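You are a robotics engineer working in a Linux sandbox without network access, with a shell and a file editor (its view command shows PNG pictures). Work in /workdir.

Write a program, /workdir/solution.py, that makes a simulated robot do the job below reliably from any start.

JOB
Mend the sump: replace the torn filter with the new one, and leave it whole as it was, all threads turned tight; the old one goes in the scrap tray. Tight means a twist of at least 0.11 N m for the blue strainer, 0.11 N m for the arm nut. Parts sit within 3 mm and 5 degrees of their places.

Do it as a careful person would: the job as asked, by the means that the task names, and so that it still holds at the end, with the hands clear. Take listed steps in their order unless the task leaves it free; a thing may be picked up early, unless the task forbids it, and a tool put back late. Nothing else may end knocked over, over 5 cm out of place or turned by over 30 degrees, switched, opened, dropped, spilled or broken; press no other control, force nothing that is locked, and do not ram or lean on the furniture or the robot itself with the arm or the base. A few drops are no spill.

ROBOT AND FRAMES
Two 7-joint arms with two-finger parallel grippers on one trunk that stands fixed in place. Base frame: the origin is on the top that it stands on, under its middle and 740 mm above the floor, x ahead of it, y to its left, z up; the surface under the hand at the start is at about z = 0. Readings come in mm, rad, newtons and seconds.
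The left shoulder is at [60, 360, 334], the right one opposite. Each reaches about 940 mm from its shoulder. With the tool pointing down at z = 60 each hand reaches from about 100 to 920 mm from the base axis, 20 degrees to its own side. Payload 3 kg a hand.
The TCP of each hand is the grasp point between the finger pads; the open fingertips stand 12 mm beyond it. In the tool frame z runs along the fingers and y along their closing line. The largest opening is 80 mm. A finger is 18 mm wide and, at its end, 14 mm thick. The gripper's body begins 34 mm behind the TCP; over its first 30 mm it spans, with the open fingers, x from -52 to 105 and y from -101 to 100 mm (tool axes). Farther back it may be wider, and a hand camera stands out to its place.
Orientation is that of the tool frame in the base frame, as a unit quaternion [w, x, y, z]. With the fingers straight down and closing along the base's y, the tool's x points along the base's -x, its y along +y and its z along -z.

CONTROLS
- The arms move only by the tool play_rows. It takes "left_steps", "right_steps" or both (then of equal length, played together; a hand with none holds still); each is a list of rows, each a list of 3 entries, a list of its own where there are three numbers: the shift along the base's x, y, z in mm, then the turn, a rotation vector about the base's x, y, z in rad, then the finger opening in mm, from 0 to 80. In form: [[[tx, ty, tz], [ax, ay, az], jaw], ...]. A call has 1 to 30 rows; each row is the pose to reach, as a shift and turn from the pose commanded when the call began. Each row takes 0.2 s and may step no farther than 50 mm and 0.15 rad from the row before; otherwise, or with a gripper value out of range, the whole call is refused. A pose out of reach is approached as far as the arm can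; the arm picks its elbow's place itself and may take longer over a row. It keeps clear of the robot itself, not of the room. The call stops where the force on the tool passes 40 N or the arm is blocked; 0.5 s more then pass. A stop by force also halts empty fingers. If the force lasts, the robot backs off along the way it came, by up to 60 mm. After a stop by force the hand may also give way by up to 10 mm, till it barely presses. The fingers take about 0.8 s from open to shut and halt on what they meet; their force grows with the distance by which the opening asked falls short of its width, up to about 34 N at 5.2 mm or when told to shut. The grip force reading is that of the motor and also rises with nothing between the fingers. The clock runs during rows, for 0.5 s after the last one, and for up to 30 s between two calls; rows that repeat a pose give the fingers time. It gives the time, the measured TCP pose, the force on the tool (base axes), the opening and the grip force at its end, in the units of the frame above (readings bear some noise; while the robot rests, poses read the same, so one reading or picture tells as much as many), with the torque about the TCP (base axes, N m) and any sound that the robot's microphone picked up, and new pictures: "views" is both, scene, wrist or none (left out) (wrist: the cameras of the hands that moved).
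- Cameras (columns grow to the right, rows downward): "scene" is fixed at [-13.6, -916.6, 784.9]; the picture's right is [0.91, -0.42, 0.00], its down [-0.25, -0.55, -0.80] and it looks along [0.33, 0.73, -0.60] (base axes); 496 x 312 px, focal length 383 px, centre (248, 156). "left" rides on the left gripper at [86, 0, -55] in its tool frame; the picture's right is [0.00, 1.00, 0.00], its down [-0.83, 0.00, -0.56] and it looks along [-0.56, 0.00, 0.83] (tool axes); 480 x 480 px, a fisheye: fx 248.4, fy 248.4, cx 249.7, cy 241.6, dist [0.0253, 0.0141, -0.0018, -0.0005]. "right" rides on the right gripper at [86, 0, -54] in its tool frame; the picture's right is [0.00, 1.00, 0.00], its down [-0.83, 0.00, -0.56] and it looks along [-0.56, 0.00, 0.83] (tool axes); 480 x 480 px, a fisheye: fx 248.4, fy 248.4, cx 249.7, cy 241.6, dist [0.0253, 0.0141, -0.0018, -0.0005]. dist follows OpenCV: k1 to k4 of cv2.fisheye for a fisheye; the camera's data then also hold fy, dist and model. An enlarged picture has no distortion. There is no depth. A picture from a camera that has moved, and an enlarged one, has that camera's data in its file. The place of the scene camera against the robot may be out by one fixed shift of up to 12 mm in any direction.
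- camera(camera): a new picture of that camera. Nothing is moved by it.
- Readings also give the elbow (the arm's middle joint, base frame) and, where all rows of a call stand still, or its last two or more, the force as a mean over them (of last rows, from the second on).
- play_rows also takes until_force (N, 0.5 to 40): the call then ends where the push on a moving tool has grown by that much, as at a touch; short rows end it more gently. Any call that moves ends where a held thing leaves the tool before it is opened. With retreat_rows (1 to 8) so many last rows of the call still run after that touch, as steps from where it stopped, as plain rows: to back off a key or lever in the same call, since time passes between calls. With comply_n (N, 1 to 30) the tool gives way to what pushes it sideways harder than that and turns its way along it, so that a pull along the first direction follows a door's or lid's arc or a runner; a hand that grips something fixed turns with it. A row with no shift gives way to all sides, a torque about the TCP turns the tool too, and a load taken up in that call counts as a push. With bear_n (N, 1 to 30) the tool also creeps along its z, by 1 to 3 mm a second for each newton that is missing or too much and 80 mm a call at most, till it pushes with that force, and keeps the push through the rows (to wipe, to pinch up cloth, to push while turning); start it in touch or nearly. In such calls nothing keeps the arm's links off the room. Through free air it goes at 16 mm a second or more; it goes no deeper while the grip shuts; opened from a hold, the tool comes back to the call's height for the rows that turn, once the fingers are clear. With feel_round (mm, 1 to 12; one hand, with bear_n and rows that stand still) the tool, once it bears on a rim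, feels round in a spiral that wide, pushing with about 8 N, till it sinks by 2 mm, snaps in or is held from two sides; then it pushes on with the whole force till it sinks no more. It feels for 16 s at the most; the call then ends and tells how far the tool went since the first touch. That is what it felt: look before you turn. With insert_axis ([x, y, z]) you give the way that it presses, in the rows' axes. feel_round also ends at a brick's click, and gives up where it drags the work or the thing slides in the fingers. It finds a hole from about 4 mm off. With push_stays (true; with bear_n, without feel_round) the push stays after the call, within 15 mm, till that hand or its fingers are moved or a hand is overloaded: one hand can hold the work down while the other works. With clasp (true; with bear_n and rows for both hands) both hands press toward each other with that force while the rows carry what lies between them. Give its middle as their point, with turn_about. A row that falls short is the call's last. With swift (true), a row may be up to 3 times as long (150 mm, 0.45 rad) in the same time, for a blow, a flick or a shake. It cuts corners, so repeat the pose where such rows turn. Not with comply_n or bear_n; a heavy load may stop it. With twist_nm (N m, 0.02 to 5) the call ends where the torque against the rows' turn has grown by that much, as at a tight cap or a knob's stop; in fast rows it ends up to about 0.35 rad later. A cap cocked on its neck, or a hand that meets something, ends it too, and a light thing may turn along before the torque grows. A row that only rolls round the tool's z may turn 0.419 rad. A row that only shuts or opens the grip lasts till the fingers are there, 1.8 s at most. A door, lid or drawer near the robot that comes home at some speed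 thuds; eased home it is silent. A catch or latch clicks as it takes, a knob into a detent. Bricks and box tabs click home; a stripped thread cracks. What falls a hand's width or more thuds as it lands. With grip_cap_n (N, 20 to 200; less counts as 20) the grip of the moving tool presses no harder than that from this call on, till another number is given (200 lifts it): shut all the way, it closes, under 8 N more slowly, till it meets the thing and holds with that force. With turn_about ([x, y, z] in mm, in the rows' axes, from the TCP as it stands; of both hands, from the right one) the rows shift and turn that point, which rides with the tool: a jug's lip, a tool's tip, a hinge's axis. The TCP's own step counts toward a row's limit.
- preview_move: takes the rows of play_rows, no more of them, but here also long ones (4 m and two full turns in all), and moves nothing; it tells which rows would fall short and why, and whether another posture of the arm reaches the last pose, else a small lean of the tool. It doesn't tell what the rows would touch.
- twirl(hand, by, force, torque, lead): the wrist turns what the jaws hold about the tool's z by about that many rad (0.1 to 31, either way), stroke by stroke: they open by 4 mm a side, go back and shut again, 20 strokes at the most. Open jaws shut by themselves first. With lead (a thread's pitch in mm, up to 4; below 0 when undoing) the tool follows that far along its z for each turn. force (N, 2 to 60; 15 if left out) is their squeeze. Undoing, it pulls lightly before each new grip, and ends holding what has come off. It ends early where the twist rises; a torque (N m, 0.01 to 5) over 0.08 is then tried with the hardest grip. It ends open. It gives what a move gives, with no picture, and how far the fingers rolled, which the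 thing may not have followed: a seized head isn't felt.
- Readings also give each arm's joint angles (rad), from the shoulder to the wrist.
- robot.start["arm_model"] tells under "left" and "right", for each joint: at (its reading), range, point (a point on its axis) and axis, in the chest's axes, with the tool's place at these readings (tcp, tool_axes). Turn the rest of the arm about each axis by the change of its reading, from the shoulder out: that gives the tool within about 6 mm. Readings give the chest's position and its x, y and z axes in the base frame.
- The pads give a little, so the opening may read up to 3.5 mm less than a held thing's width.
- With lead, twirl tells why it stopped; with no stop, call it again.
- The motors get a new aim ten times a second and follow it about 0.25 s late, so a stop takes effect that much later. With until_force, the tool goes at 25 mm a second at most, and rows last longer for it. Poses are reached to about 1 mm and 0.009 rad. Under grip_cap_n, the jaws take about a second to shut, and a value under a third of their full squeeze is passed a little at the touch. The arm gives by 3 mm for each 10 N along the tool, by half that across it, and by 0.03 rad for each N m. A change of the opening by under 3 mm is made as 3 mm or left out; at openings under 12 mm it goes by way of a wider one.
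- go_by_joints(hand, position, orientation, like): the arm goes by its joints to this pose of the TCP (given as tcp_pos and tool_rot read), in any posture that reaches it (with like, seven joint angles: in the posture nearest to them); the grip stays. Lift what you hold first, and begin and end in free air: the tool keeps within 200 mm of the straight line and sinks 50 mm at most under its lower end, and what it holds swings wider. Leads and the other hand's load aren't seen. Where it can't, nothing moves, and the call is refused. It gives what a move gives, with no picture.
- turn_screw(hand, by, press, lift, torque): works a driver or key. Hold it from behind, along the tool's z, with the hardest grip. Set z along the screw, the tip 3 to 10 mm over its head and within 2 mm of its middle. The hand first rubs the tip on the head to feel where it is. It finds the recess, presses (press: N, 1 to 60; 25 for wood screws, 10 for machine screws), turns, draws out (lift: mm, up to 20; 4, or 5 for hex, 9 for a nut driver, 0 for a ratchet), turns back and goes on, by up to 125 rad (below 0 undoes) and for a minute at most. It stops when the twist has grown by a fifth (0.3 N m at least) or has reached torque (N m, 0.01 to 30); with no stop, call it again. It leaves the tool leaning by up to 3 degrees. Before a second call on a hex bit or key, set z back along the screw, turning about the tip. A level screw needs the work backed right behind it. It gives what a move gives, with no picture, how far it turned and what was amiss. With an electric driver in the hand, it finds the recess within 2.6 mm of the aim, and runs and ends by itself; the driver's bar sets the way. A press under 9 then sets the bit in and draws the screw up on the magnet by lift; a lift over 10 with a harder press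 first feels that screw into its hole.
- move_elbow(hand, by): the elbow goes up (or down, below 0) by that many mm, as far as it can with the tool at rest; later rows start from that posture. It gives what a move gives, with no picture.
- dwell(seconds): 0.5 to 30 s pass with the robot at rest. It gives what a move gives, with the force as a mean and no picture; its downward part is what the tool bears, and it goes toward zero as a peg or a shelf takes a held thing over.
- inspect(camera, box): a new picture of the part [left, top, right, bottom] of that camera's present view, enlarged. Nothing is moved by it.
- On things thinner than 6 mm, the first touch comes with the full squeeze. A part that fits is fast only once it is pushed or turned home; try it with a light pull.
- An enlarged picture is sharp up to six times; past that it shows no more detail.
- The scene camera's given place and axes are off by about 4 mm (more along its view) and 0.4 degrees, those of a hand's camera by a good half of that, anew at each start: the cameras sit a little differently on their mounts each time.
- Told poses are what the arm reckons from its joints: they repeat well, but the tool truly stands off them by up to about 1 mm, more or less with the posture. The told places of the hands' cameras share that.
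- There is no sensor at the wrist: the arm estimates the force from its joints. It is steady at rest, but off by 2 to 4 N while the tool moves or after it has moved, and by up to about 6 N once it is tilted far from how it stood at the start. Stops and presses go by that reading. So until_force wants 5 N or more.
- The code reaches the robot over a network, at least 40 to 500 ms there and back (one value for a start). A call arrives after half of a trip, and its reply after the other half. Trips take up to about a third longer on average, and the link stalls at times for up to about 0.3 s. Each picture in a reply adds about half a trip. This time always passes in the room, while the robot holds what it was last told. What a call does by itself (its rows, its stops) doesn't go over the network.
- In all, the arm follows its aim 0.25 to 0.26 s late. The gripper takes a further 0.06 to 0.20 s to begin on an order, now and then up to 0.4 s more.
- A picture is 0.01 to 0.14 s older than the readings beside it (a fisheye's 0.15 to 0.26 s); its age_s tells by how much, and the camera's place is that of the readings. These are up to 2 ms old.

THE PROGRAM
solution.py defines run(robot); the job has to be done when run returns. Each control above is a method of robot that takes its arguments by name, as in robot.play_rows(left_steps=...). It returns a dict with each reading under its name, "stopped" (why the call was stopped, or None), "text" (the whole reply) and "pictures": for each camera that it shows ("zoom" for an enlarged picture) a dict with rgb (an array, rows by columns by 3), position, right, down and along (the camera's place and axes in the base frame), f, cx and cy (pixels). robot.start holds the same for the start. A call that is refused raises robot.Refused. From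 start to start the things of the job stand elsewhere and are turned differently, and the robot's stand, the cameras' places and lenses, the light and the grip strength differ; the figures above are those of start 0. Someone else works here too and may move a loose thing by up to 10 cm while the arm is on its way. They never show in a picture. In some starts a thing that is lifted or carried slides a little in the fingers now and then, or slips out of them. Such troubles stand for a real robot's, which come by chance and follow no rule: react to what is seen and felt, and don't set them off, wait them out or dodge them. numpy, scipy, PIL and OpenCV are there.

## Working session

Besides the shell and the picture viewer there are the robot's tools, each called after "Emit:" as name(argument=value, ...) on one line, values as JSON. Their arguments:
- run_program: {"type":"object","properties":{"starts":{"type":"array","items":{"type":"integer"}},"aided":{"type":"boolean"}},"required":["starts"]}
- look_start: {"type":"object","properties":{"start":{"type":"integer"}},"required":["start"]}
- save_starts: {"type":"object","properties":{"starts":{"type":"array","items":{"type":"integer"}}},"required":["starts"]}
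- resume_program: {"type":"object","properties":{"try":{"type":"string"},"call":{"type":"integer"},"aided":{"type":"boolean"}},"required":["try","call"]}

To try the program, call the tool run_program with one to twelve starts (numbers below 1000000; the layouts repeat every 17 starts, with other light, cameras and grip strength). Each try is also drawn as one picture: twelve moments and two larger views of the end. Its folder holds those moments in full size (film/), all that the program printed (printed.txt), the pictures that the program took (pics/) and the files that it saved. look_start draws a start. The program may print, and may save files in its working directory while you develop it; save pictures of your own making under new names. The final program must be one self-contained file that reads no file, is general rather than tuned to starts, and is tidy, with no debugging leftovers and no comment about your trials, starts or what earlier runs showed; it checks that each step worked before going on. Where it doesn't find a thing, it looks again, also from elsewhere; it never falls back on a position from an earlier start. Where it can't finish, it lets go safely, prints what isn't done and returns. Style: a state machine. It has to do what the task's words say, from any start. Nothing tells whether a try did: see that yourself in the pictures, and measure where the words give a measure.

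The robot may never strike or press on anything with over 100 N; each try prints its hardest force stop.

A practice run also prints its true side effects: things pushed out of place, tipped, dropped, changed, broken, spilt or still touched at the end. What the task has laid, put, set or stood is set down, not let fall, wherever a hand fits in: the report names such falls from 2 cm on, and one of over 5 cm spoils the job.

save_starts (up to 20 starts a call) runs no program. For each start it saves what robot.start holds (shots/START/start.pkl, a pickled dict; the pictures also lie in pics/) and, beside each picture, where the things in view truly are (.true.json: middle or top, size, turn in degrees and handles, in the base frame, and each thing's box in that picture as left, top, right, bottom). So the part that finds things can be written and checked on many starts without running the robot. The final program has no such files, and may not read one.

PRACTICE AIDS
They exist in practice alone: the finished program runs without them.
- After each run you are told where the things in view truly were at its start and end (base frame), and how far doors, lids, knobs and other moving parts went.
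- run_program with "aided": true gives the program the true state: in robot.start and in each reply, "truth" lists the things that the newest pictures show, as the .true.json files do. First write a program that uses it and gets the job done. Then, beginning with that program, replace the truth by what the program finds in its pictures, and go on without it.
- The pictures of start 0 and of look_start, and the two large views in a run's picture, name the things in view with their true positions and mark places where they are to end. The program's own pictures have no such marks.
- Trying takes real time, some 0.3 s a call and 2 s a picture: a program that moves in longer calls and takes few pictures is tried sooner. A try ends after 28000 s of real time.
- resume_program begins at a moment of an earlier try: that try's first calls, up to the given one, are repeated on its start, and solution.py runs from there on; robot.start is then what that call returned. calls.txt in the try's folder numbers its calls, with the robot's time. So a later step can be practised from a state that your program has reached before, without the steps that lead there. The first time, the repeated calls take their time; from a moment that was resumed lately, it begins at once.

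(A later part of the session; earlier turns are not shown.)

```bash
cd /workdir && cat src/a_geom.py src/b_parts.py
```

```text
"""Mend the dishwasher sump: swap the torn filter for the new one and close the sump up again.

Lengths are in mm and poses are 4 x 4 matrices in the base frame. Things are found with the hand
cameras, by fitting models of the parts to the pictures.
"""
import math
from collections import Counter
from dataclasses import dataclass, replace
from enum import Enum
from functools import lru_cache
from itertools import product

import cv2
import numpy as np
from scipy import ndimage
from scipy.spatial.transform import Rotation

# ---------------------------------------------------------------------------------------------
# Poses
# ---------------------------------------------------------------------------------------------

TOOL_DOWN = np.diag([-1.0, 1.0, -1.0, 1.0])


def pose(shift=(0, 0, 0), turn=(0, 0, 0)):
    """The pose with this shift and this rotation vector."""
    matrix = np.eye(4)
    matrix[:3, :3] = Rotation.from_rotvec(turn).as_matrix()
    matrix[:3, 3] = shift
    return matrix


def flat(x, y, z=0.0, yaw=0.0):
    """An upright pose; yaw is in degrees."""
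    return pose((x, y, z), (0, 0, math.radians(yaw)))


def tool_pose(point, yaw, tilt=0.0):
    """The tool pointing down, leaning by tilt about its closing line (camera low if above 0)."""
    return flat(*point, yaw) @ pose(turn=(0, -math.radians(tilt), 0)) @ TOOL_DOWN


def inverse(matrix):
    return np.linalg.inv(matrix)


def apply(matrix, points):
    return np.asarray(points, float) @ matrix[:3, :3].T + matrix[:3, 3]


def lifted(matrix, height):
    return pose((0, 0, height)) @ matrix


def about(point, motion):
    """The motion, carried out about this point instead of the origin."""
    return pose(point) @ motion @ pose(np.negative(point))


def turn_of(matrix):
    return Rotation.from_matrix(matrix[:3, :3]).as_rotvec()


def angle_between(first, second):
    return math.degrees(np.linalg.norm(turn_of(first @ inverse(second))))


def yaw_of(matrix):
    """The heading in degrees, read from the y axis, which a lean of the tool leaves level."""
    return math.degrees(math.atan2(-matrix[0, 1], matrix[1, 1]))


def lean_of(matrix):
    """The angle in degrees between the pose's z axis and straight up."""
    return math.degrees(math.acos(np.clip(matrix[2, 2], -1, 1)))


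def gap(first, second):
    """The level distance between two poses."""
    return float(np.linalg.norm(first[:2, 3] - second[:2, 3]))


def wrapped(degrees):
    return (degrees + 180.0) % 360.0 - 180.0


# ---------------------------------------------------------------------------------------------
# Shapes
# ---------------------------------------------------------------------------------------------

class Solid:
    """A convex outline (counter-clockwise) drawn up from z0 to z1."""

    def __init__(self, outline, z0, z1, smooth=False):
        self.outline = np.array(outline, float)
        self.z0, self.z1, self.smooth = z0, z1, smooth
        sides = np.roll(self.outline, -1, 0) - self.outline
        outward = np.c_[sides[:, 1], -sides[:, 0]] / np.linalg.norm(sides, axis=1)[:, None]
        self.normals = np.r_[np.c_[outward, np.zeros(len(outward))], [[0, 0, 1], [0, 0, -1]]]
        self.offsets = np.r_[(outward * self.outline).sum(1), z1, -z0]
        self.corners = np.r_[self.ring(z0), self.ring(z1)]
        ends = np.r_[np.roll(self.ring(z0), -1, 0), np.roll(self.ring(z1), -1, 0)]
        self.skin = self.corners if smooth else np.r_[self.corners, (self.corners + ends) / 2]

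    def ring(self, z):
        return np.c_[self.outline, np.full(len(self.outline), z)]

    def hides(self, points, eye):
        """Which points are hidden from the eye by this solid."""
        outside = points @ self.normals.T - (self.offsets - 0.3)
        rate = (eye - points) @ self.normals.T
        with np.errstate(divide="ignore", invalid="ignore"):
            crossing = -outside / rate
        enter = np.where(rate < 0, crossing, 0).max(1)
        leave = np.where(rate >= 0, crossing, 1).min(1)
        return np.maximum(enter, 0) < np.minimum(leave, 1)

    def uprights(self, eye):
        """The upright edges that show: every corner, or the two sides of a round solid."""
        if not self.smooth:
            return self.outline
        centre = self.outline.mean(0)
        radius = np.linalg.norm(self.outline[0] - centre)
        away = eye[:2] - centre
        if np.linalg.norm(away) < 1.05 * radius:
            return np.zeros((0, 2))
        spread = math.acos(radius / np.linalg.norm(away))
        angles = math.atan2(away[1], away[0]) + np.array([-spread, spread])
        return centre + radius * np.c_[np.cos(angles), np.sin(angles)]


def circle(radius, x=0.0, y=0.0):
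    angles = np.arange(36) * math.tau / 36
    return np.c_[x + radius * np.cos(angles), y + radius * np.sin(angles)]


def rectangle(x0, x1, y0, y1):
    return np.array([[x0, y0], [x1, y0], [x1, y1], [x0, y1]], float)


def rounded_rectangle(half_x, half_y, radius):
    angles = np.radians([quarter + part for quarter in (0, 90, 180, 270) for part in (1, 45, 89)])
    outward = np.c_[np.cos(angles), np.sin(angles)]
    return np.sign(outward) * [half_x - radius, half_y - radius] + radius * outward


def cylinder(radius, z0, z1, x=0.0, y=0.0):
    return Solid(circle(radius, x, y), z0, z1, smooth=True)


def block(x0, x1, y0, y1, z0, z1):
    return Solid(rectangle(x0, x1, y0, y1), z0, z1)


def along_line(starts, ends, spacing=3.0):
    """Points and directions spread over straight pieces."""
    points, directions = [np.zeros((0, 3))], [np.zeros((0, 3))]
    for start, end in zip(starts, ends):
        length = np.linalg.norm(end - start)
        count = max(1, int(length / spacing))
        points.append(start + ((np.arange(count) + 0.5) / count)[:, None] * (end - start))
        directions.append(np.tile((end - start) / length, (count, 1)))
    return np.concatenate(points), np.concatenate(directions)


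class Shape:
    """Solids that hide what is behind them, and the loops of edges that show in a picture."""

    def __init__(self, solids, loops):
        self.solids, self.loops = solids, loops
        rings = [np.c_[outline, np.full(len(outline), z)] for outline, z in loops]
        self.points, self.directions = along_line(
            np.concatenate(rings), np.concatenate([np.roll(ring, -1, 0) for ring in rings]))
        self.corners = np.concatenate([solid.corners for solid in solids])

    def edges(self, eye):
        """Points and directions of the edges, with the upright ones as the eye sees them."""
        feet, heads = [], []
        for solid in self.solids:
            for x, y in solid.uprights(eye):
                if solid.z1 - solid.z0 > 6:
                    feet.append(np.array([x, y, solid.z0 + 1]))
                    heads.append(np.array([x, y, solid.z1 - 2]))
        points, directions = along_line(feet, heads, 2.0)
        return np.r_[self.points, points], np.r_[self.directions, directions]

    def hides(self, points, eye):
        return np.any([solid.hides(points, eye) for solid in self.solids], axis=0)

    def bottom(self, where):
        return apply(where, self.corners)[:, 2].min()

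    def top(self, where):
        return apply(where, self.corners)[:, 2].max()


def joined(placed):
    """One shape from (shape, upright pose) pairs."""
    solids, loops = [], []
    for shape, where in placed:
        turn, shift, rise = where[:2, :2].T, where[:2, 3], where[2, 3]
        solids += [Solid(s.outline @ turn + shift, s.z0 + rise, s.z1 + rise, s.smooth)
                   for s in shape.solids]
        loops += [(outline @ turn + shift, z + rise) for outline, z in shape.loops]
    return Shape(solids, loops)


def cloud(solids, spacing=12.0):
    """Points all over the solids' surfaces, for clearance tests."""
    clouds = []
    for solid in solids:
        spans = zip(solid.corners.min(0), solid.corners.max(0))
        axes = [np.linspace(low, high, 2 + int((high - low) / spacing)) for low, high in spans]
        points = np.stack(np.meshgrid(*axes), -1).reshape(-1, 3)
        depth = (solid.offsets - points @ solid.normals.T).min(1)
        clouds += [points[(depth > -0.5) & (depth < spacing / 2)], solid.corners[::3]]
    return np.concatenate(clouds)


# ---------------------------------------------------------------------------------------------
# The things of the job. Each has its origin under its middle; the sump's long axis is its y.
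# ---------------------------------------------------------------------------------------------

SPINDLE_Y, WELL_Y = -45.0, 40.0
TRAY_FLOOR = 4.0
NOZZLES = np.array([(0, side * y, 18.0) for side in (1, -1) for y in (50, 79.5, 108, 135)])


def frame(half_x, half_y, wall, z0, z1):
    """Four walls round a hollow."""
    x, y = half_x - wall, half_y - wall
    return [block(-half_x, -x, -half_y, half_y, z0, z1), block(x, half_x, -half_y, half_y, z0, z1),
            block(-x, x, -half_y, -y, z0, z1), block(-x, x, y, half_y, z0, z1)]


def sump_shape():
    board, box = rectangle(-85.2, 85.2, -130.2, 130.2), rectangle(-66, 66, -100, 100)
    solids = [Solid(board, 0, 11.2), Solid(box, 11.2, 50), *frame(66, 100, 11, 50, 70),
              *frame(66, 100, 3, 70, 76.5), cylinder(12, 50, 112, y=SPINDLE_Y),
              cylinder(7, 112, 135, y=SPINDLE_Y), cylinder(5, 135, 148, y=SPINDLE_Y)]
    return Shape(solids, [(board, 11.2), (box, 11.2), (box, 76.5), (circle(25, y=WELL_Y), 50)])


def nut_shape():
    return Shape([cylinder(15.35, 0, 15.1), cylinder(11.7, 15.1, 20.6)],
                 [(circle(5.5), 0), (circle(15.35), 0), (circle(15.35), 15.1), (circle(11.7), 20.6)])


def spray_arm_shape():
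    blade = np.array([[13.6, 15], [19, 60], [8.4, 150], [-8.4, 150], [-19, 60], [-13.6, 15]])
    rings = [(circle(radius), z) for radius in (20.6, 8.5) for z in (0, 21.5)]
    blades = [(side * blade, z) for side in (1, -1) for z in (0.5, 16)]
    nozzles = [(circle(2.6, x, y), z) for x, y, z in NOZZLES]
    return Shape([cylinder(20.6, 0, 21.5), Solid(blade, 0.5, 16), Solid(-blade, 0.5, 16)],
                 rings + blades + nozzles)


def strainer_shape():
    basket = [cylinder(13.3, 0, 5), cylinder(15.5, 5, 10), cylinder(17.2, 10, 25.8)]
    rings = ((13.1, 0), (17.2, 25.8), (24.9, 25.8), (24.9, 29.4), (16.3, 29.4), (16.3, 49.3))
    return Shape(basket + [cylinder(24.9, 25.8, 29.4), cylinder(16.3, 29.4, 49.3)],
                 [(circle(radius), z) for radius, z in rings])


def screen_shape():
    plate, fin = rectangle(-61, 61, -95.3, 95.3), rectangle(-24.6, 24.6, -12.8, -2.2)
    return Shape([Solid(plate, 0, 2), Solid(fin, 2, 20)],
                 [(plate, 2), (fin, 2), (fin, 20), (circle(18.1, y=WELL_Y), 2),
                  (circle(15.5, y=SPINDLE_Y), 2)])


def filter_shape():
    rings = ((24.1, 0), (19.8, 0), (24.1, 8), (24.1, 48.3), (24.1, 56.3), (19.8, 56.3))
    return Shape([cylinder(24.1, 0, 8), cylinder(23.6, 8, 48.3), cylinder(24.1, 48.3, 56.3)],
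                 [(circle(radius), z) for radius, z in rings])


def tray_shape():
    return Shape([block(-60, 60, -50, 50, 0, TRAY_FLOOR), *frame(63, 53, 4, TRAY_FLOOR, 23)],
                 [(rounded_rectangle(65, 54.8, 10.8), 23.4)])


def finger_solids(opening):
    """The two fingers in the tool's frame, tips first."""
    solids = []
    for side in (1, -1):
        for half_width, near, far, z0, z1 in ((10, -0.5, 15, -4, 13), (10.5, -0.5, 20, -12, -4),
                                              (11.5, 5, 26, -20, -12), (12, 10, 29, -34, -20)):
            ys = sorted((side * (opening / 2 + near), side * (opening / 2 + far)))
            solids.append(block(-half_width, half_width, *ys, z0, z1))
    return solids


@dataclass
class Grip:
    """A way of holding a thing."""
    pose: np.ndarray              # the thing's, in the tool
    width: float                  # between the fingers
    for_sump: bool = False        # whether the thing can go in and out of its seat so
    play: float = 20.0            # how much wider they are on their way down round the thing
    askew: bool = False           # they meet it at an angle, at any width, and may turn it as they shut

    @property
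    def opening(self):
        return min(self.width + self.play, 80)


def grips(point, width, yaws=(0,), tilts=(0,), for_sump=False):
    return [Grip(inverse(tool_pose(point, yaw, tilt)), width, for_sump) for tilt in tilts for yaw in yaws]


@dataclass(eq=False)
class Thing:
    name: str
    shape: Shape
    colour: str = "plain"
    round: bool = False
    reversible: bool = False      # its two ends are alike
    leans: tuple = ()             # about its y axis, at which it may also lie after a fall
    grips: list = ()              # for when it is upright; the usual one first
    waists: tuple = ()            # (z, width) where it is held when it isn't: from its top, its foot
    seat: np.ndarray = None       # its pose in the sump
    entry: float = 0.0            # how high above its seat it first meets a close fit
    seat_yaws: tuple = ()         # between which the hand fits round it there; none if all do
    pitch: float = 0.0            # of its thread
    thread: float = 0.0           # how far it sinks from the thread's start to its seat
    pose: np.ndarray = None       # where it is; None while it is carried or lost
    last: np.ndarray = None       # where it was before it was picked up or got lost
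    fell: bool = False            # so that it may be any way up
    perched: bool = False         # on other things, not flat on the table
    seated: bool = False          # in its seat, or on its thread
    undone: float = 0.0           # how far up its thread it then is
    fitted: bool = False          # in the place where it is to end, tight and checked

    def __post_init__(self):
        corners = self.shape.corners
        self.middle = np.array([0, 0, corners[:, 2].max() / 2])
        self.radius = np.linalg.norm(corners - self.middle, axis=1).max()
        self.cloud = cloud(self.shape.solids)
        self.rests = [self.resting(pose(turn=(0, math.radians(lean), 0))) for lean in (0, *self.leans)]

    def resting(self, where):
        """Turned as at where, but lying on the table with its middle over the origin."""
        return pose(-np.r_[apply(where, self.middle)[:2], self.shape.bottom(where)]) @ where

    def rest_near(self, where):
        """The way of resting that is most like where; upright if that is None."""
        lean = 0 if where is None else lean_of(where)
        return min(self.rests, key=lambda rest: abs(lean_of(rest) - lean))

    def spins(self, where):
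        """Whether a turn about the upright makes no difference to it at this pose."""
        return self.round and abs(where[2, 2]) > 0.97

    def motion(self, before, after):
        """What takes it from one pose to the other; a spin that makes no difference is left out."""
        if self.spins(before) and before[:3, 2] @ after[:3, 2] > 0.99:
            return pose(after[:3, 3] - before[:3, 3])
        return after @ inverse(before)

    def in_sump(self):
        return lifted(self.seat, self.undone)

    def lose(self, last, fell=False):
        self.pose, self.last, self.fell = None, last, fell or self.fell
        self.perched = self.seated = self.fitted = False

    def tipped(self, where):
        """By how many degrees it is off standing as it should."""
        return min(lean_of(where), 180 - lean_of(where)) if self.reversible else lean_of(where)

    def flips(self):
        """Half turns about its middle, after which its outline is much the same."""
        return [about(self.middle, pose(turn=turn)) for turn in np.r_[[[0, 0, 0]], math.pi * np.eye(3)]]

    def is_upright(self):
        return lean_of(self.pose) < (14 if self.round else 40)

    def grips_now(self):
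        """The ways of holding it as it lies."""
        if self.is_upright():
            return self.grips
        if not self.round:
            inverted = lean_of(self.pose) > 140
            return [Grip(grip.pose @ self.flips()[2], grip.width) for grip in self.grips if inverted]
        axis, options = self.pose[:3, 2], []
        heading = math.degrees(math.atan2(axis[1], axis[0]))
        for yaw in np.arange(0, 360, 22.5):
            askew = yaw % 180 > 0
            for tilt in (-24, -12, 0, 12, 26) if askew else (-50, -44, -36, -24, -12, 0, 12, 20, 26):
                tool = tool_pose((0, 0, 0), heading + yaw, tilt)
                z, width = (self.middle[2], 20) if askew else self.waists[int(tool[:3, 2] @ axis > 0)]
                tool[:3, 3] = apply(self.pose, (0, 0, z)) - 6 * tool[:3, 2]
                play = 60 if askew else 10 if self.perched else 20
                options.append(Grip(inverse(tool) @ self.pose, width, play=play, askew=askew))
        return options


def make_things():
    """The things of the job by name."""
    aslant = (-20, -35, -50, -65, 20, 35)
    filter_data = dict(round=True, reversible=True, leans=(90,), seat=flat(0, WELL_Y, 12), entry=38,
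                       seat_yaws=(-90,), waists=((46, 48), (10, 48)),
                       grips=grips((0, 0, 52), 48, for_sump=True) + grips((0, 0, 50), 48, tilts=aslant))
    things = [
        Thing("arm nut", nut_shape(), round=True, leans=(90, 180), seated=True,
              seat=flat(0, SPINDLE_Y, 135), entry=13, pitch=2, thread=12, waists=((14, 31), (2, 31)),
              grips=grips((0, 0, 14.5), 31, for_sump=True) + grips((0, 0, 17.5), 31, tilts=aslant)),
        Thing("spray arm", spray_arm_shape(), leans=(90, 180), seated=True,
              seat=flat(0, SPINDLE_Y, 112), entry=23,
              grips=grips((0, 0, 15), 40, (-90, 90), for_sump=True)
              + grips((0, 0, 17.5), 40, (-90, 90), (-25,))
              + [grip for y, width in ((60, 38), (-60, 38), (105, 29), (-105, 29))
                 for grip in grips((0, y, 14.5), width, (-90, 90))]),
        Thing("blue strainer", strainer_shape(), "blue", round=True, leans=(67, 113, 180), seated=True,
              seat=flat(0, WELL_Y, 47), entry=25, seat_yaws=(-135, -45), pitch=4, thread=3.2,
              waists=((41, 33), (15, 32)),
              grips=grips((0, 0, 45), 33, for_sump=True) + grips((0, 0, 47), 33, tilts=aslant)),
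        Thing("steel screen", screen_shape(), seated=True, seat=flat(0, 0, 70), entry=42,
              grips=grips((0, -3, 17.5), 50, (90,), (0, -12), for_sump=True)
              + grips((0, -7.5, 19.5), 50, (-90, 90), (0, -25))
              + grips((0, -7.5, 19.5), 11, (0, 180), (0, -25))),
        Thing("torn filter", filter_shape(), seated=True, **filter_data),
        Thing("filter", filter_shape(), **filter_data),
        Thing("scrap tray", tray_shape(), "red"),
        Thing("sump", sump_shape(), "any")]
    return {thing.name: thing for thing in things}
```

```bash
cd /workdir && cat src/c_vision.py
```

```text
# ---------------------------------------------------------------------------------------------
# Seeing
# ---------------------------------------------------------------------------------------------

ON_A_TOP = np.array([50, 50, 1e-3, 1e-5, 1e-5, 1.0])    # how free a pose is: shifts, then turns
SLIDING = np.array([3, 0.7, 5, 0.003, 0.003, 0.02])
PIVOTING = np.array([5, 0.7, 5, 0.01, 0.2, 0.02])
NEARLY_LEVEL = np.array([5, 5, 2, 0.005, 0.005, 0.02])
NEARLY_THERE = np.array([5, 5, 3, 0.01, 0.01, 0.03])
ANY_WAY = np.array([10, 10, 10, 0.2, 0.2, 0.2])
MOUNT_PLAY = np.array([2.5, 2.5, 2.5, 0.006, 0.006, 0.006])
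FROM_AFAR = (18, 14, 12, 10, 8, 6, 4, 3, 2.5)           # how many pixels off an edge is sought, step by step
FROM_NEAR = (4, 3, 2.5)


def told_pose(picture):
    """The camera's pose as the robot tells it."""
    columns = np.column_stack([picture[key] for key in ("right", "down", "along", "position")])
    return np.r_[columns, [[0, 0, 0, 1]]]


def white_of(picture):
    """The log colour of the gripper's white body, which every picture shows at its foot."""
    return np.median(np.log(picture["rgb"][-30:-4, 190:310].reshape(-1, 3) + 4.0), axis=0)


def colour_masks(rgb, white):
    """Masks of the colours that matter."""
    red, green, blue = np.moveaxis(np.log(cv2.GaussianBlur(rgb, (0, 0), 1.0) + 4) - white, -1, 0)
    warm, yellow = red - green, green - blue
    masks = {"green": (warm < -0.115) & (yellow > -0.03) & (yellow - warm > 0.19),
             "red": (warm > 0.55) & (yellow < 0.35),
             "blue": (warm < -0.1) & (yellow < -0.15)}
    masks["plain"] = ~np.any(list(masks.values()), axis=0)
    masks["dark"] = masks["plain"] & (red + green + blue < -0.9)
    masks["any"] = ~masks["green"]
    masks["brown"] = (warm > 0.2) & (yellow > 0.38)
    return {name: mask.astype(np.float32) for name, mask in masks.items()}


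class View:
    """A picture that this arm's camera has just taken."""

    def __init__(self, picture, arm):
        self.picture, self.tool = picture, arm.tool
        self.told = told_pose(picture)
        self.remount(arm.mount)
        rgb = picture["rgb"].astype(np.float32)
        self.log = np.log(cv2.GaussianBlur(rgb, (0, 0), 0.7) + 8)
        self.usable = self.free_of_hand(rgb, arm.opening)
        self.colours = colour_masks(rgb, arm.white)

    def remount(self, mount):
        """Take the camera to sit off its told place by mount."""
        self.camera = self.told @ mount
        self.to_camera = inverse(self.camera)
        self.eye = self.camera[:3, 3]

    def pixels(self, local):
        """Where points that are given in the camera's axes show in the fisheye picture."""
        lens = self.picture
        side = np.hypot(local[..., 0], local[..., 1]) + 1e-9
        angle = np.minimum(np.arctan2(side, local[..., 2]), 1.7)
        scale = angle * np.polyval([*lens["dist"][::-1], 1.0], angle ** 2) / side
        return np.stack([lens["cx"] + lens["f"] * scale * local[..., 0],
                         lens["cy"] + lens["fy"] * scale * local[..., 1]], -1)

    def project(self, points):
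        return self.pixels(apply(self.to_camera, points))

    def read(self, image, pixels):
        """The image's values at these pixels; zero outside of it."""
        grid = pixels.astype(np.float32).reshape(-1, pixels.shape[-2], 2)
        values = cv2.remap(image, grid, None, cv2.INTER_LINEAR)
        return values.reshape(pixels.shape[:-1] + image.shape[2:])

    def paint(self, image, solids, where, value=1):
        for solid in solids:
            hull = cv2.convexHull(self.project(apply(where, solid.skin)).astype(np.float32))
            cv2.fillConvexPoly(image, np.round(hull * 8).astype(np.int32), value, shift=3)
        return image

    def free_of_hand(self, rgb, opening):
        """One where the picture shows the room: inside the lens's circle, and not the gripper."""
        rows, columns = np.indices(rgb.shape[:2])
        inside = np.hypot(columns - self.picture["cx"], rows - self.picture["cy"]) < 276
        usable = inside.astype(np.float32)
        usable[:2] = usable[-2:] = usable[:, :2] = usable[:, -2:] = 0
        self.paint(usable, finger_solids(opening), self.tool, 0.0)
        brow = self.project(apply(self.tool, [(19, y, -32) for y in range(-120, 121, 10)]))
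        below = np.r_[brow, [[2 * rgb.shape[1], 2 * rgb.shape[0]], [-rgb.shape[1], 2 * rgb.shape[0]]]]
        cv2.fillPoly(usable, [np.round(below).astype(np.int32)], 0.0)
        return usable

    def hidden_by(self, others):
        """The usable part of the picture, without what these (shape, pose) pairs cover."""
        covered = np.zeros_like(self.usable)
        for shape, where in others:
            self.paint(covered, shape.solids, where)
        return self.usable * (1 - cv2.dilate(covered, np.ones((5, 5))))


def shown_edges(view, shape, where, others):
    """The shape's edge points that the view shows, and their normals in the picture."""
    eye = apply(inverse(where), view.eye)
    points, directions = shape.edges(eye)
    world = apply(where, points)
    pixels = view.project(world)
    keep = ~shape.hides(points, eye) & (view.read(view.usable, pixels) > 0.99)
    for other, other_where in others:
        back = inverse(other_where)
        keep &= ~other.hides(apply(back, world), apply(back, view.eye))
    tangents = view.project(apply(where, points + directions)) - pixels
    tangents /= np.linalg.norm(tangents, axis=1)[:, None] + 1e-9
    return points[keep], pixels[keep], np.c_[-tangents[:, 1], tangents[:, 0]][keep]


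def nearest_edges(view, pixels, normals, reach):
    """How far along each normal the picture's likeliest edge lies, and how strong it is."""
    steps = np.arange(-reach - 1, reach + 1.01, 0.5)
    line = pixels[:, None] + steps[:, None] * normals[:, None]
    sideways = (normals[:, ::-1] * [1, -1])[:, None]
    profile = sum(view.read(view.log, line + k * sideways) for k in (-1, 0, 1)) / 3
    slope = profile[:, 2:] - profile[:, :-2]
    shade = slope.mean(-1, keepdims=True)
    strength = np.sqrt(shade[..., 0] ** 2 + 3 * ((slope - shade) ** 2).sum(-1))
    before, middle, after = strength[:, :-2], strength[:, 1:-1], strength[:, 2:]
    peaks = (middle >= before) & (middle > after) & (view.read(view.usable, line)[:, 2:-2] > 0.99)
    best = np.argmax(peaks * np.sqrt(middle) * np.exp(-(steps[2:-2] / reach) ** 2), axis=1)
    before, middle, after, peaks = (a[np.arange(len(best)), best]
                                    for a in (before, middle, after, peaks))
    fine = 0.25 * (after - before) / np.maximum(2 * middle - before - after, 1e-6)
    return steps[2:-2][best] + np.clip(fine, -0.25, 0.25), middle * peaks


def fit_edges(views, shape, start, others=(), freedom=ON_A_TOP, axes=None, mount=None,
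              reaches=(8, 6, 4, 3, 2.5, 2.5)):
    """Move the shape till its edges lie on those in the views; with a mount, fit the camera's too.

    Returns the pose, the share of the shown edges that it explains, and the mount.
    """
    spread = freedom if mount is None else np.r_[freedom, MOUNT_PLAY]
    axes = pose(apply(start, shape.corners.mean(0))) if axes is None else axes
    change, share = np.zeros(len(spread)), 0.0

    def place(values):
        if mount is not None:
            for view in views:
                view.remount(mount @ pose(values[6:9], values[9:]))
        return axes @ pose(values[:3], values[3:6]) @ inverse(axes) @ start

    for reach in reaches:
        where = place(change)
        shown = [shown_edges(view, shape, where, others) for view in views]
        if min(len(points) for points, _, _ in shown) < 12:
            return where, 0.0, mount
        found = [nearest_edges(view, pixels, normals, reach)
                 for view, (_, pixels, normals) in zip(views, shown)]
        offsets, strengths = (np.concatenate(values) for values in zip(*found))

        def moved(values):
            there = place(values)
            return np.concatenate([((view.project(apply(there, points)) - pixels) * normals).sum(1)
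                                   for view, (points, pixels, normals) in zip(views, shown)])

        slopes = np.column_stack([moved(change + step) * 100 for step in np.diag(spread / 100)])
        step, misses = np.zeros(len(spread)), offsets
        for width in (reach, reach / 2, reach / 3, reach / 4):
            weights = np.minimum(strengths / 0.06, 1) ** 2 / (1 + (misses / width) ** 2) ** 2
            step = np.linalg.solve(slopes.T @ (weights[:, None] * slopes) + np.eye(len(spread)),
                                   slopes.T @ (weights * offsets) - change / spread)
            misses = offsets - slopes @ step
        change = change + step * spread
        share = float(np.mean((abs(misses) < 1.0) & (strengths > 0.025)))
    where = place(change)
    return where, share, None if mount is None else mount @ pose(change[6:9], change[9:])


def seen_in_hand(view, arm):
    """The held thing's pose as the view shows it, and the share of its edges that show there."""
    thing, believed = arm.held, arm.carried()

    def merit(fit):
        return fit[1] - 0.014 * np.linalg.norm(apply(fit[0], thing.middle) - apply(believed, thing.middle))

    def best_fit(slips, freedom):
        starts = [arm.tool @ pose((0, 0, sunk), (0, turned, 0)) @ arm.grip.pose for sunk, turned in slips]
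        return max((fit_edges([view], thing.shape, start, (), freedom, arm.tool, reaches=reaches)[:2]
                    for start in starts for reaches in (FROM_NEAR, FROM_AFAR[2:])), key=merit)

    slid = best_fit([(sunk, 0) for sunk in (0, 4, 8, -5)], SLIDING)
    pivoted = best_fit([(3, turned) for turned in (0, 0.25, -0.25, 0.55, -0.55)], PIVOTING)
    has_pivoted = pivoted[1] > max(slid[1] + 0.1, 0.62) and angle_between(pivoted[0], believed) > 5
    return pivoted if has_pivoted else slid


def edge_field(view, others):
    """The cosine and sine of twice the angle of the picture's edges; faint for those of the others."""
    across, down = (cv2.Sobel(view.log, -1, *order, scale=1 / 8) for order in ((1, 0), (0, 1)))
    xx, yy, xy = (across ** 2).mean(-1), (down ** 2).mean(-1), (across * down).mean(-1)
    weight = np.ones_like(xx)
    for shape, where in others:
        for pixel in shown_edges(view, shape, where, others)[1]:
            cv2.circle(weight, np.round(pixel).astype(int), 3, 0.3, -1)
    weight *= view.usable / (xx + yy + 0.025 ** 2)
    return cv2.GaussianBlur(np.dstack([weight * (xx - yy), weight * 2 * xy]), (0, 0), 3)


def edge_scores(view, field, shape, where, shifts):
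    """How well the shape's edges lie on those of the edge field, after each of these shifts."""
    points, _, normals = shown_edges(view, shape, pose(shifts.mean(0)) @ where, ())
    if len(points) < 12:
        return np.zeros(len(shifts))
    every = 1 + len(points) // 50
    x, y = normals[::every].T
    seen = view.read(field, view.project(shifts[:, None] + apply(where, points[::every])))
    return (seen * np.c_[x * x - y * y, 2 * x * y]).sum(-1).mean(-1)


def outline_score(view, shape, where, usable, colour):
    """Near one if this colour fills the shape's outline in the picture and stops there."""
    if view.read(usable, view.project(apply(where, shape.corners))).mean() < 0.45:
        return None
    own = view.paint(np.zeros(usable.shape, np.uint8), shape.solids, where)
    left, top, width, height = cv2.boundingRect(own)
    box = np.s_[max(top - 8, 0):top + height + 8, max(left - 8, 0):left + width + 8]
    own, usable, mask = own[box], usable[box], view.colours[colour][box]
    halo = (cv2.dilate(own, np.ones((13, 13))) - cv2.dilate(own, np.ones((3, 3)))) * usable
    inside = own * usable
    if min(inside.sum(), halo.sum()) < 30:
        return None
    return float((mask * inside).sum() / inside.sum() - (mask * halo).sum() / halo.sum())


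def is_belied(views, thing, where):
    """Whether the spray arm's dark nozzles, which show from above only, speak against this pose."""
    if thing.name != "spray arm" or abs(where[2, 2]) < 0.7:
        return False
    upright, darkness = where[2, 2] > 0, []
    face = where if upright else where @ thing.flips()[2]
    for view in views:
        pixels = view.project(apply(face, [NOZZLES, NOZZLES - np.sign(NOZZLES) * [0, 13, 2]]))
        nozzles, blade = view.read(view.log, pixels).mean(-1)
        darkness += list((blade - nozzles)[view.read(view.usable, pixels).min(0) > 0.99])
    return len(darkness) > 1 and (np.median(darkness) > 0.1) != upright


def is_gone(view, thing, usable):
    """Whether the view shows bare table where the thing should be."""
    inside = view.paint(np.zeros_like(usable), thing.shape.solids, thing.pose) * usable
    return (view.colours["green"] * inside).sum() > max(60, 0.35 * inside.sum())


def likely_places(view, thing, rest, usable, near, span, count=3, cell=4.0):
    """Poses within span of near where a plan of the picture looks like the thing resting so."""
    half = int((thing.radius + 40) / cell)
    axis = np.arange(-int(span / cell) - half, int(span / cell) + half + 1) * cell
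    xs, ys = np.meshgrid(near[0] + axis, near[1] + axis)
    pixels = view.project(np.stack([xs, ys, np.full_like(xs, apply(rest, thing.middle)[2])], -1))
    seen = view.read(usable, pixels)
    plan = view.read(view.colours[thing.colour], pixels) * seen + 0.4 * (1 - seen)
    yaws = [0] if thing.spins(rest) else range(0, 180, 6 if thing.radius > 100 else 15)
    responses = []
    for yaw in yaws:
        own = np.zeros((2 * half + 1, 2 * half + 1), np.float32)
        for solid in thing.shape.solids:
            corners = apply(flat(0, 0, 0, yaw) @ rest, solid.corners)[:, :2] / cell + half
            cv2.fillConvexPoly(own, cv2.convexHull(np.round(corners).astype(np.int32)), 1.0)
        halo = cv2.dilate(own, np.ones((13, 13))) - cv2.dilate(own, np.ones((5, 5)))
        responses.append(cv2.matchTemplate(plan, own / own.sum() - halo / halo.sum(), cv2.TM_CCORR))
    responses = np.array(responses)
    best = responses.max(0)
    peaks = np.argwhere((best == ndimage.maximum_filter(best, 9)) & (best > 0.25))
    peaks = sorted(peaks, key=lambda peak: -best[tuple(peak)])[:count]
    return [flat(xs[r + half, c + half], ys[r + half, c + half], 0,
                 yaws[int(np.argmax(responses[:, r, c]))]) @ rest for r, c in peaks]


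class Search:
    """The search for a thing in some views, among other things that may hide it."""

    def __init__(self, views, thing, others, backdrop=None):
        self.views, self.thing, self.others = views, thing, others
        hiding = [other for other in others if other[0] is not backdrop]
        self.usable = [view.hidden_by(hiding) for view in views]

    def outline(self, where, colour=None):
        """The outline score, as a mean over the views that show the thing at where."""
        scores = [outline_score(view, self.thing.shape, where, usable, colour or self.thing.colour)
                  for view, usable in zip(self.views, self.usable)]
        return np.mean([score for score in scores if score is not None] or [0.0])

    def turned(self, where, degrees):
        return about(apply(where, self.thing.middle), flat(0, 0, 0, degrees)) @ where

    def slide(self, where, steps=(10, 5, 2.5)):
        """Shift and turn the thing on its top to the best outline score. Returns that and the pose."""
        score = self.outline(where)
        for step in steps:
            for _ in range(12):
                trials = [flat(x, y) @ where for x, y in ((step, 0), (-step, 0), (0, step), (0, -step))]
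                if not self.thing.spins(where):
                    turn = math.degrees(step / self.thing.radius)
                    trials += [self.turned(where, turn), self.turned(where, -turn)]
                scores = [self.outline(trial) for trial in trials]
                if max(scores) <= score + 1e-4:
                    break
                score, where = max(scores), trials[int(np.argmax(scores))]
        return score, where

    def is_miscoloured(self, where):
        """Whether the colour at where is wrong for the thing: the nut is dark, and one filter is stained."""
        if "filter" in self.thing.name:
            return (self.outline(where, "brown") > 0.12) != ("torn" in self.thing.name)
        return self.thing.name == "arm nut" and self.outline(where, "dark") < 0.4

    def judge(self, start, **options):
        """Fit the thing's edges. Returns how well it then fits, 2 at best, and its pose."""
        where, share, _ = fit_edges(self.views, self.thing.shape, start, self.others, **options)
        if share < 0.4 or self.is_miscoloured(where) or is_belied(self.views, self.thing, where):
            return 0.0, where
        return share + self.outline(where), where

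    def on_table(self, near, span, rest):
        """(quality, pose) for the places within span of near where the thing may be resting so."""
        guesses = [self.slide(guess) for view, usable in zip(self.views, self.usable)
                   for guess in likely_places(view, self.thing, rest, usable, near, span)]
        turns = [0] if self.thing.spins(rest) else range(0, 360, 45 if self.thing.radius < 50 else 180)
        found, tried = [], []
        for score, guess in sorted(guesses, key=lambda entry: -entry[0]):
            middle = apply(guess, self.thing.middle)
            if score > 0.45 and all(np.linalg.norm(middle - other) > 20 for other in tried):
                tried.append(middle)
                found += [self.judge(self.slide(self.turned(guess, turn), (2.5,))[1]) for turn in turns]
        return found
```

```bash
cd /workdir && cat src/d_arm.py
```

```text
# ---------------------------------------------------------------------------------------------
# Moving
# ---------------------------------------------------------------------------------------------

class Trouble(Exception):
    """A step didn't work out; it may be tried again."""


class NoWay(Trouble):
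    """A hand can't get to where it is wanted; it hasn't moved."""


class NoGrip(Trouble):
    """No hand fits round a thing as it lies."""


HAND_BODY = cloud([block(-28, 28, -101, 101, -100, -34), block(-52, -28, -18, 18, -74, -36),
                   block(66, 106, -18, 18, -76, -35), cylinder(50, -250, -100)], 12)
WRIST_BODY = cloud([cylinder(54, -56, 132)], 14)     # its z points to the side where it bulges


@lru_cache
def hand_points(opening):
    """Points of the hand in the tool's frame, for clearance tests."""
    return np.r_[HAND_BODY, cloud(finger_solids(opening), 10)]


class Arm:
    """One arm: its readings, the pose it was last told, and what it holds."""

    def __init__(self, robot, side, rest_bearing):
        self.robot, self.side, self.rest_bearing = robot, side, rest_bearing
        self.mirror = 1 if side == "left" else -1
        self.shoulder = np.add(robot.start["arm_model"][side]["point"][0],
                               robot.start["chest position"])
        self.note(robot.start)
        self.aim, self.jaw = self.tool, 80.0
        self.resting = False                    # out of the other arm's way
        self.mount = np.eye(4)                  # the camera's true place against the told one
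        self.white = white_of(robot.start["pictures"][side])
        self.sump = None                        # the sump's pose as this arm measures it
        self.held, self.grip = None, None

    def note(self, reply):
        w, x, y, z = reply[f"{self.side}_tool_rot"]
        self.tool = pose(reply[f"{self.side}_tcp_pos"], Rotation.from_quat([x, y, z, w]).as_rotvec())
        self.opening = reply[f"{self.side}_opening"]
        self.joints = reply[f"{self.side}_joint angles"]
        self.twist = reply[f"{self.side}_wrist_torque"][2]

    # -- what is easy for it

    def bearing(self, point):
        """The point's direction from the shoulder in degrees, and its level distance."""
        x, y = point[:2] - self.shoulder[:2]
        return math.degrees(math.atan2(y, x)), math.hypot(x, y)

    def at_bearing(self, degrees, distance, z):
        angle = math.radians(degrees)
        return np.array([self.shoulder[0] + distance * math.cos(angle),
                         self.shoulder[1] + distance * math.sin(angle), z])

    def aloft(self, bearing, distance=420):
        """A tool pose high over everything."""
        return tool_pose(self.at_bearing(bearing, distance, 450), bearing)

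    def easy_yaw(self, point):
        """The tool's yaw there at which the last joint is in the middle of its range."""
        return self.bearing(point)[0] - 45 * self.mirror

    def roll(self, tool):
        return wrapped(yaw_of(tool) - self.easy_yaw(tool[:3, 3]))

    def wrist(self, tool):
        """The pose of the wrist's housing, which lies off the tool's axis toward the shoulder."""
        along = tool[:3, 2]
        flange = tool[:3, 3] - 207 * along
        outward = (flange - self.shoulder) * [1, 1, 0]
        outward = outward - (outward @ along) * along
        outward /= np.linalg.norm(outward)
        inner = self.mirror * np.cross(along, outward)
        return np.r_[np.c_[along, outward, inner, flange - 88 * outward], [[0, 0, 0, 1]]]

    def occupied(self, tool, points):
        """These points of the tool's frame and those of the wrist, in the base frame."""
        return np.r_[apply(tool, points), apply(self.wrist(tool), WRIST_BODY)]

    def strain(self, tool):
        """Zero for an easy pose; one where a joint comes to its end or the other arm is met."""
        flange = tool[:3, 3] - 207 * tool[:3, 2] - self.shoulder
        stretch = np.linalg.norm(self.wrist(tool)[:3, 3] - self.shoulder)
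        across = -2 * self.shoulder[:2] * [0, 1]
        passing = np.clip(across @ flange[:2] / (flange[:2] @ flange[:2]), 0, 1) * flange[:2] - across
        roll, lean = abs(self.roll(tool)), 180 - lean_of(tool)
        return max((265 - stretch) / 85, (stretch - 630) / 75, (roll - 95) / 60,
                   (260 - np.linalg.norm(passing)) / 75, 0.0) + roll / 2000 + lean / 500

    def is_twisted(self):
        """Whether the elbow has drifted far to one side."""
        return abs(self.joints[2]) > 0.9

    def in_reach(self, poses):
        """Whether the robot itself finds that it can go through these poses."""
        rows = self.rows_for(poses)[::-math.ceil(len(poses) / 30)][::-1]
        return "every row is in reach" in self.robot.preview_move(**{f"{self.side}_steps": rows})["text"]

    # -- rows

    def rows_for(self, poses):
        rows, before = [], np.zeros(3)
        for there in poses:
            turn = turn_of(there @ inverse(self.aim))
            if np.linalg.norm(turn - before) > math.pi:
                turn = turn * (1 - math.tau / np.linalg.norm(turn))
            rows.append([(there[:3, 3] - self.aim[:3, 3]).tolist(), turn.tolist(), float(self.jaw)])
            before = turn
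        return rows

    def play(self, poses, **options):
        """Go through these poses, one a row. Returns why the arm stopped early, or None."""
        while poses:
            now, poses = poses[:30], poses[30:]
            reply = self.robot.play_rows(**{f"{self.side}_steps": self.rows_for(now)}, **options)
            self.note(reply)
            stopped = reply["stopped"] or ("out of reach" if "out of reach" in reply["text"] else None)
            self.aim = self.tool if stopped else now[-1]
            if self.held and (self.is_empty() or "left the tool" in (stopped or "")):
                self.after_slip()
            if stopped:
                return stopped
        return None

    def is_empty(self):
        return self.opening < 0.65 * self.grip.width

    def after_slip(self):
        """Let the thing that slipped come to rest; it is lost unless the fingers have caught it."""
        thing = self.held
        self.note(self.robot.dwell(seconds=2))
        if self.is_empty():
            thing.lose(self.carried(), fell=True)
            self.held = None
        raise Trouble(f"the {thing.name} slipped in the {self.side} hand")

    def between(self, start, end, share, round_base):
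        """A pose on the way; the wrist turns the way that its last joint allows."""
        first, last = self.bearing(start[:3, 3]), self.bearing(end[:3, 3])
        swing = self.roll(end) - self.roll(start) + last[0] - first[0]
        point = start[:3, 3] + share * (end[:3, 3] - start[:3, 3])
        if round_base:
            point = self.at_bearing(*np.add(first, share * np.subtract(last, first)), point[2])
        rest = turn_of(flat(0, 0, 0, -swing) @ end @ inverse(start))
        there = flat(0, 0, 0, share * swing) @ pose(turn=share * rest) @ start
        there[:3, 3] = point
        return there

    def path(self, start, end, step=42.0, round_base=False):
        """The rows from start to end, with a gentle beginning and ending."""
        marks = [self.between(start, end, k / 8, round_base) for k in range(9)]
        count = math.ceil(8 * max(max(np.linalg.norm(b[:3, 3] - a[:3, 3]) / step,
                                      angle_between(a, b) / 8) for a, b in zip(marks, marks[1:])))
        lengths = np.r_[0.5, np.ones(count - 1), 0.5] if count > 1 else np.ones(1)
        return [self.between(start, end, share, round_base)
                for share in np.cumsum(lengths) / lengths.sum()]

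    # -- moves

    def follow(self, poses):
        """Move through free air, and come to rest."""
        stopped = self.play(poses + poses[-1:])
        if stopped:
            raise Trouble(f"the {self.side} arm stopped on its way: {stopped}")

    def move(self, target, step=42.0):
        self.follow(self.path(self.aim, target, step))

    def swing(self, bearing):
        """Go from one pose aloft to another by the joints, and end with the elbow up."""
        target = self.aloft(bearing)
        x, y, z, w = Rotation.from_matrix(target[:3, :3]).as_quat().tolist()
        posture = [-self.mirror * math.radians(bearing), -0.5, 0.0, 2.2, 0.0, 1.4, 0.0]
        reply = self.robot.go_by_joints(hand=self.side, position=target[:3, 3].tolist(),
                                        orientation=[w, x, y, z], like=posture)
        self.note(reply)
        self.aim = self.tool if reply["stopped"] else target
        if reply["stopped"]:
            raise Trouble(f"the {self.side} arm stopped on its way: {reply['stopped']}")

    def settle(self, target):
        """Go to a pose close by, and take out what is left of the level error and the lean."""
        if not np.allclose(self.aim, target, atol=1e-3):
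            self.move(target, 20)
        for _ in range(2):
            shift = (target[:3, 3] - self.tool[:3, 3]) * [1, 1, 0]
            turn = turn_of(target @ inverse(self.tool))
            if np.linalg.norm(shift) < 0.65 and np.linalg.norm(turn) < 0.008:
                break
            corrected = pose(turn=0.7 * turn) @ self.aim
            corrected[:3, 3] = self.aim[:3, 3] + 0.6 * shift
            self.follow([corrected])
            self.aim = target

    def feel(self, height, force=7.0, slow=16):
        """Go up or down to this height, the last of it slowly. Returns whether a touch stopped it."""
        start, way = self.aim, height - self.aim[2, 3]
        left = np.r_[np.arange(0, min(abs(way) + 0.01, slow), 2), np.arange(slow, abs(way), 5)]
        stopped = self.play([lifted(start, way - math.copysign(rest, way)) for rest in left[::-1]],
                            until_force=force)
        if stopped:
            self.aim = lifted(start, self.tool[2, 3] - start[2, 3])
        return stopped is not None

    def spin(self, degrees):
        """Roll the tool briskly about its own axis, anticlockwise from above."""
        start, count = self.aim, math.ceil(abs(degrees) / 22)
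        stopped = self.play([start @ flat(0, 0, 0, -degrees * (k + 1) / count) for k in range(count)])
        if stopped:
            raise Trouble(f"the {self.side} wrist stopped turning: {stopped}")

    def screw(self, degrees, axis, pitch, step=8.4, **options):
        """Follow a thread about an upright axis, by step degrees a row. Returns the degrees turned."""
        start, count = self.aim, math.ceil(abs(degrees) / step)

        def turned(angle):
            return about(axis, flat(0, 0, pitch * angle / 360, angle)) @ start

        if self.play([turned(degrees * (k + 1) / count) for k in range(count)], **options):
            measured = degrees / 2 + wrapped(yaw_of(self.tool) - yaw_of(start) - degrees / 2)
            degrees = float(np.clip(measured, *sorted((0, degrees))))
            self.aim = turned(degrees)
        return degrees

    # -- fingers and camera

    def open(self, opening):
        self.held, self.jaw = None, min(opening, 80)
        self.play([self.aim])

    def shut_on(self, thing, grip):
        self.jaw = 0
        self.play([self.aim] * 2)
        if not grip.width - 4 < self.opening < (77 if grip.askew else grip.width + 5):
            raise Trouble(f"the fingers didn't get hold of the {thing.name}")
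        self.held, self.grip = thing, grip

    def carried(self):
        """The held thing's pose."""
        return self.tool @ self.grip.pose

    def load(self):
        """(shape, pose) of what is held."""
        return [(self.held.shape, self.carried())] if self.held else []

    def body(self):
        """Points of the hand, and of what it holds, in the tool's frame."""
        hand = hand_points(round(max(self.opening, self.jaw)))
        return np.r_[hand, apply(self.grip.pose, self.held.cloud)] if self.held else hand

    def photograph(self):
        picture = self.robot.camera(camera=self.side)["pictures"][self.side]
        return View(picture, self)
```

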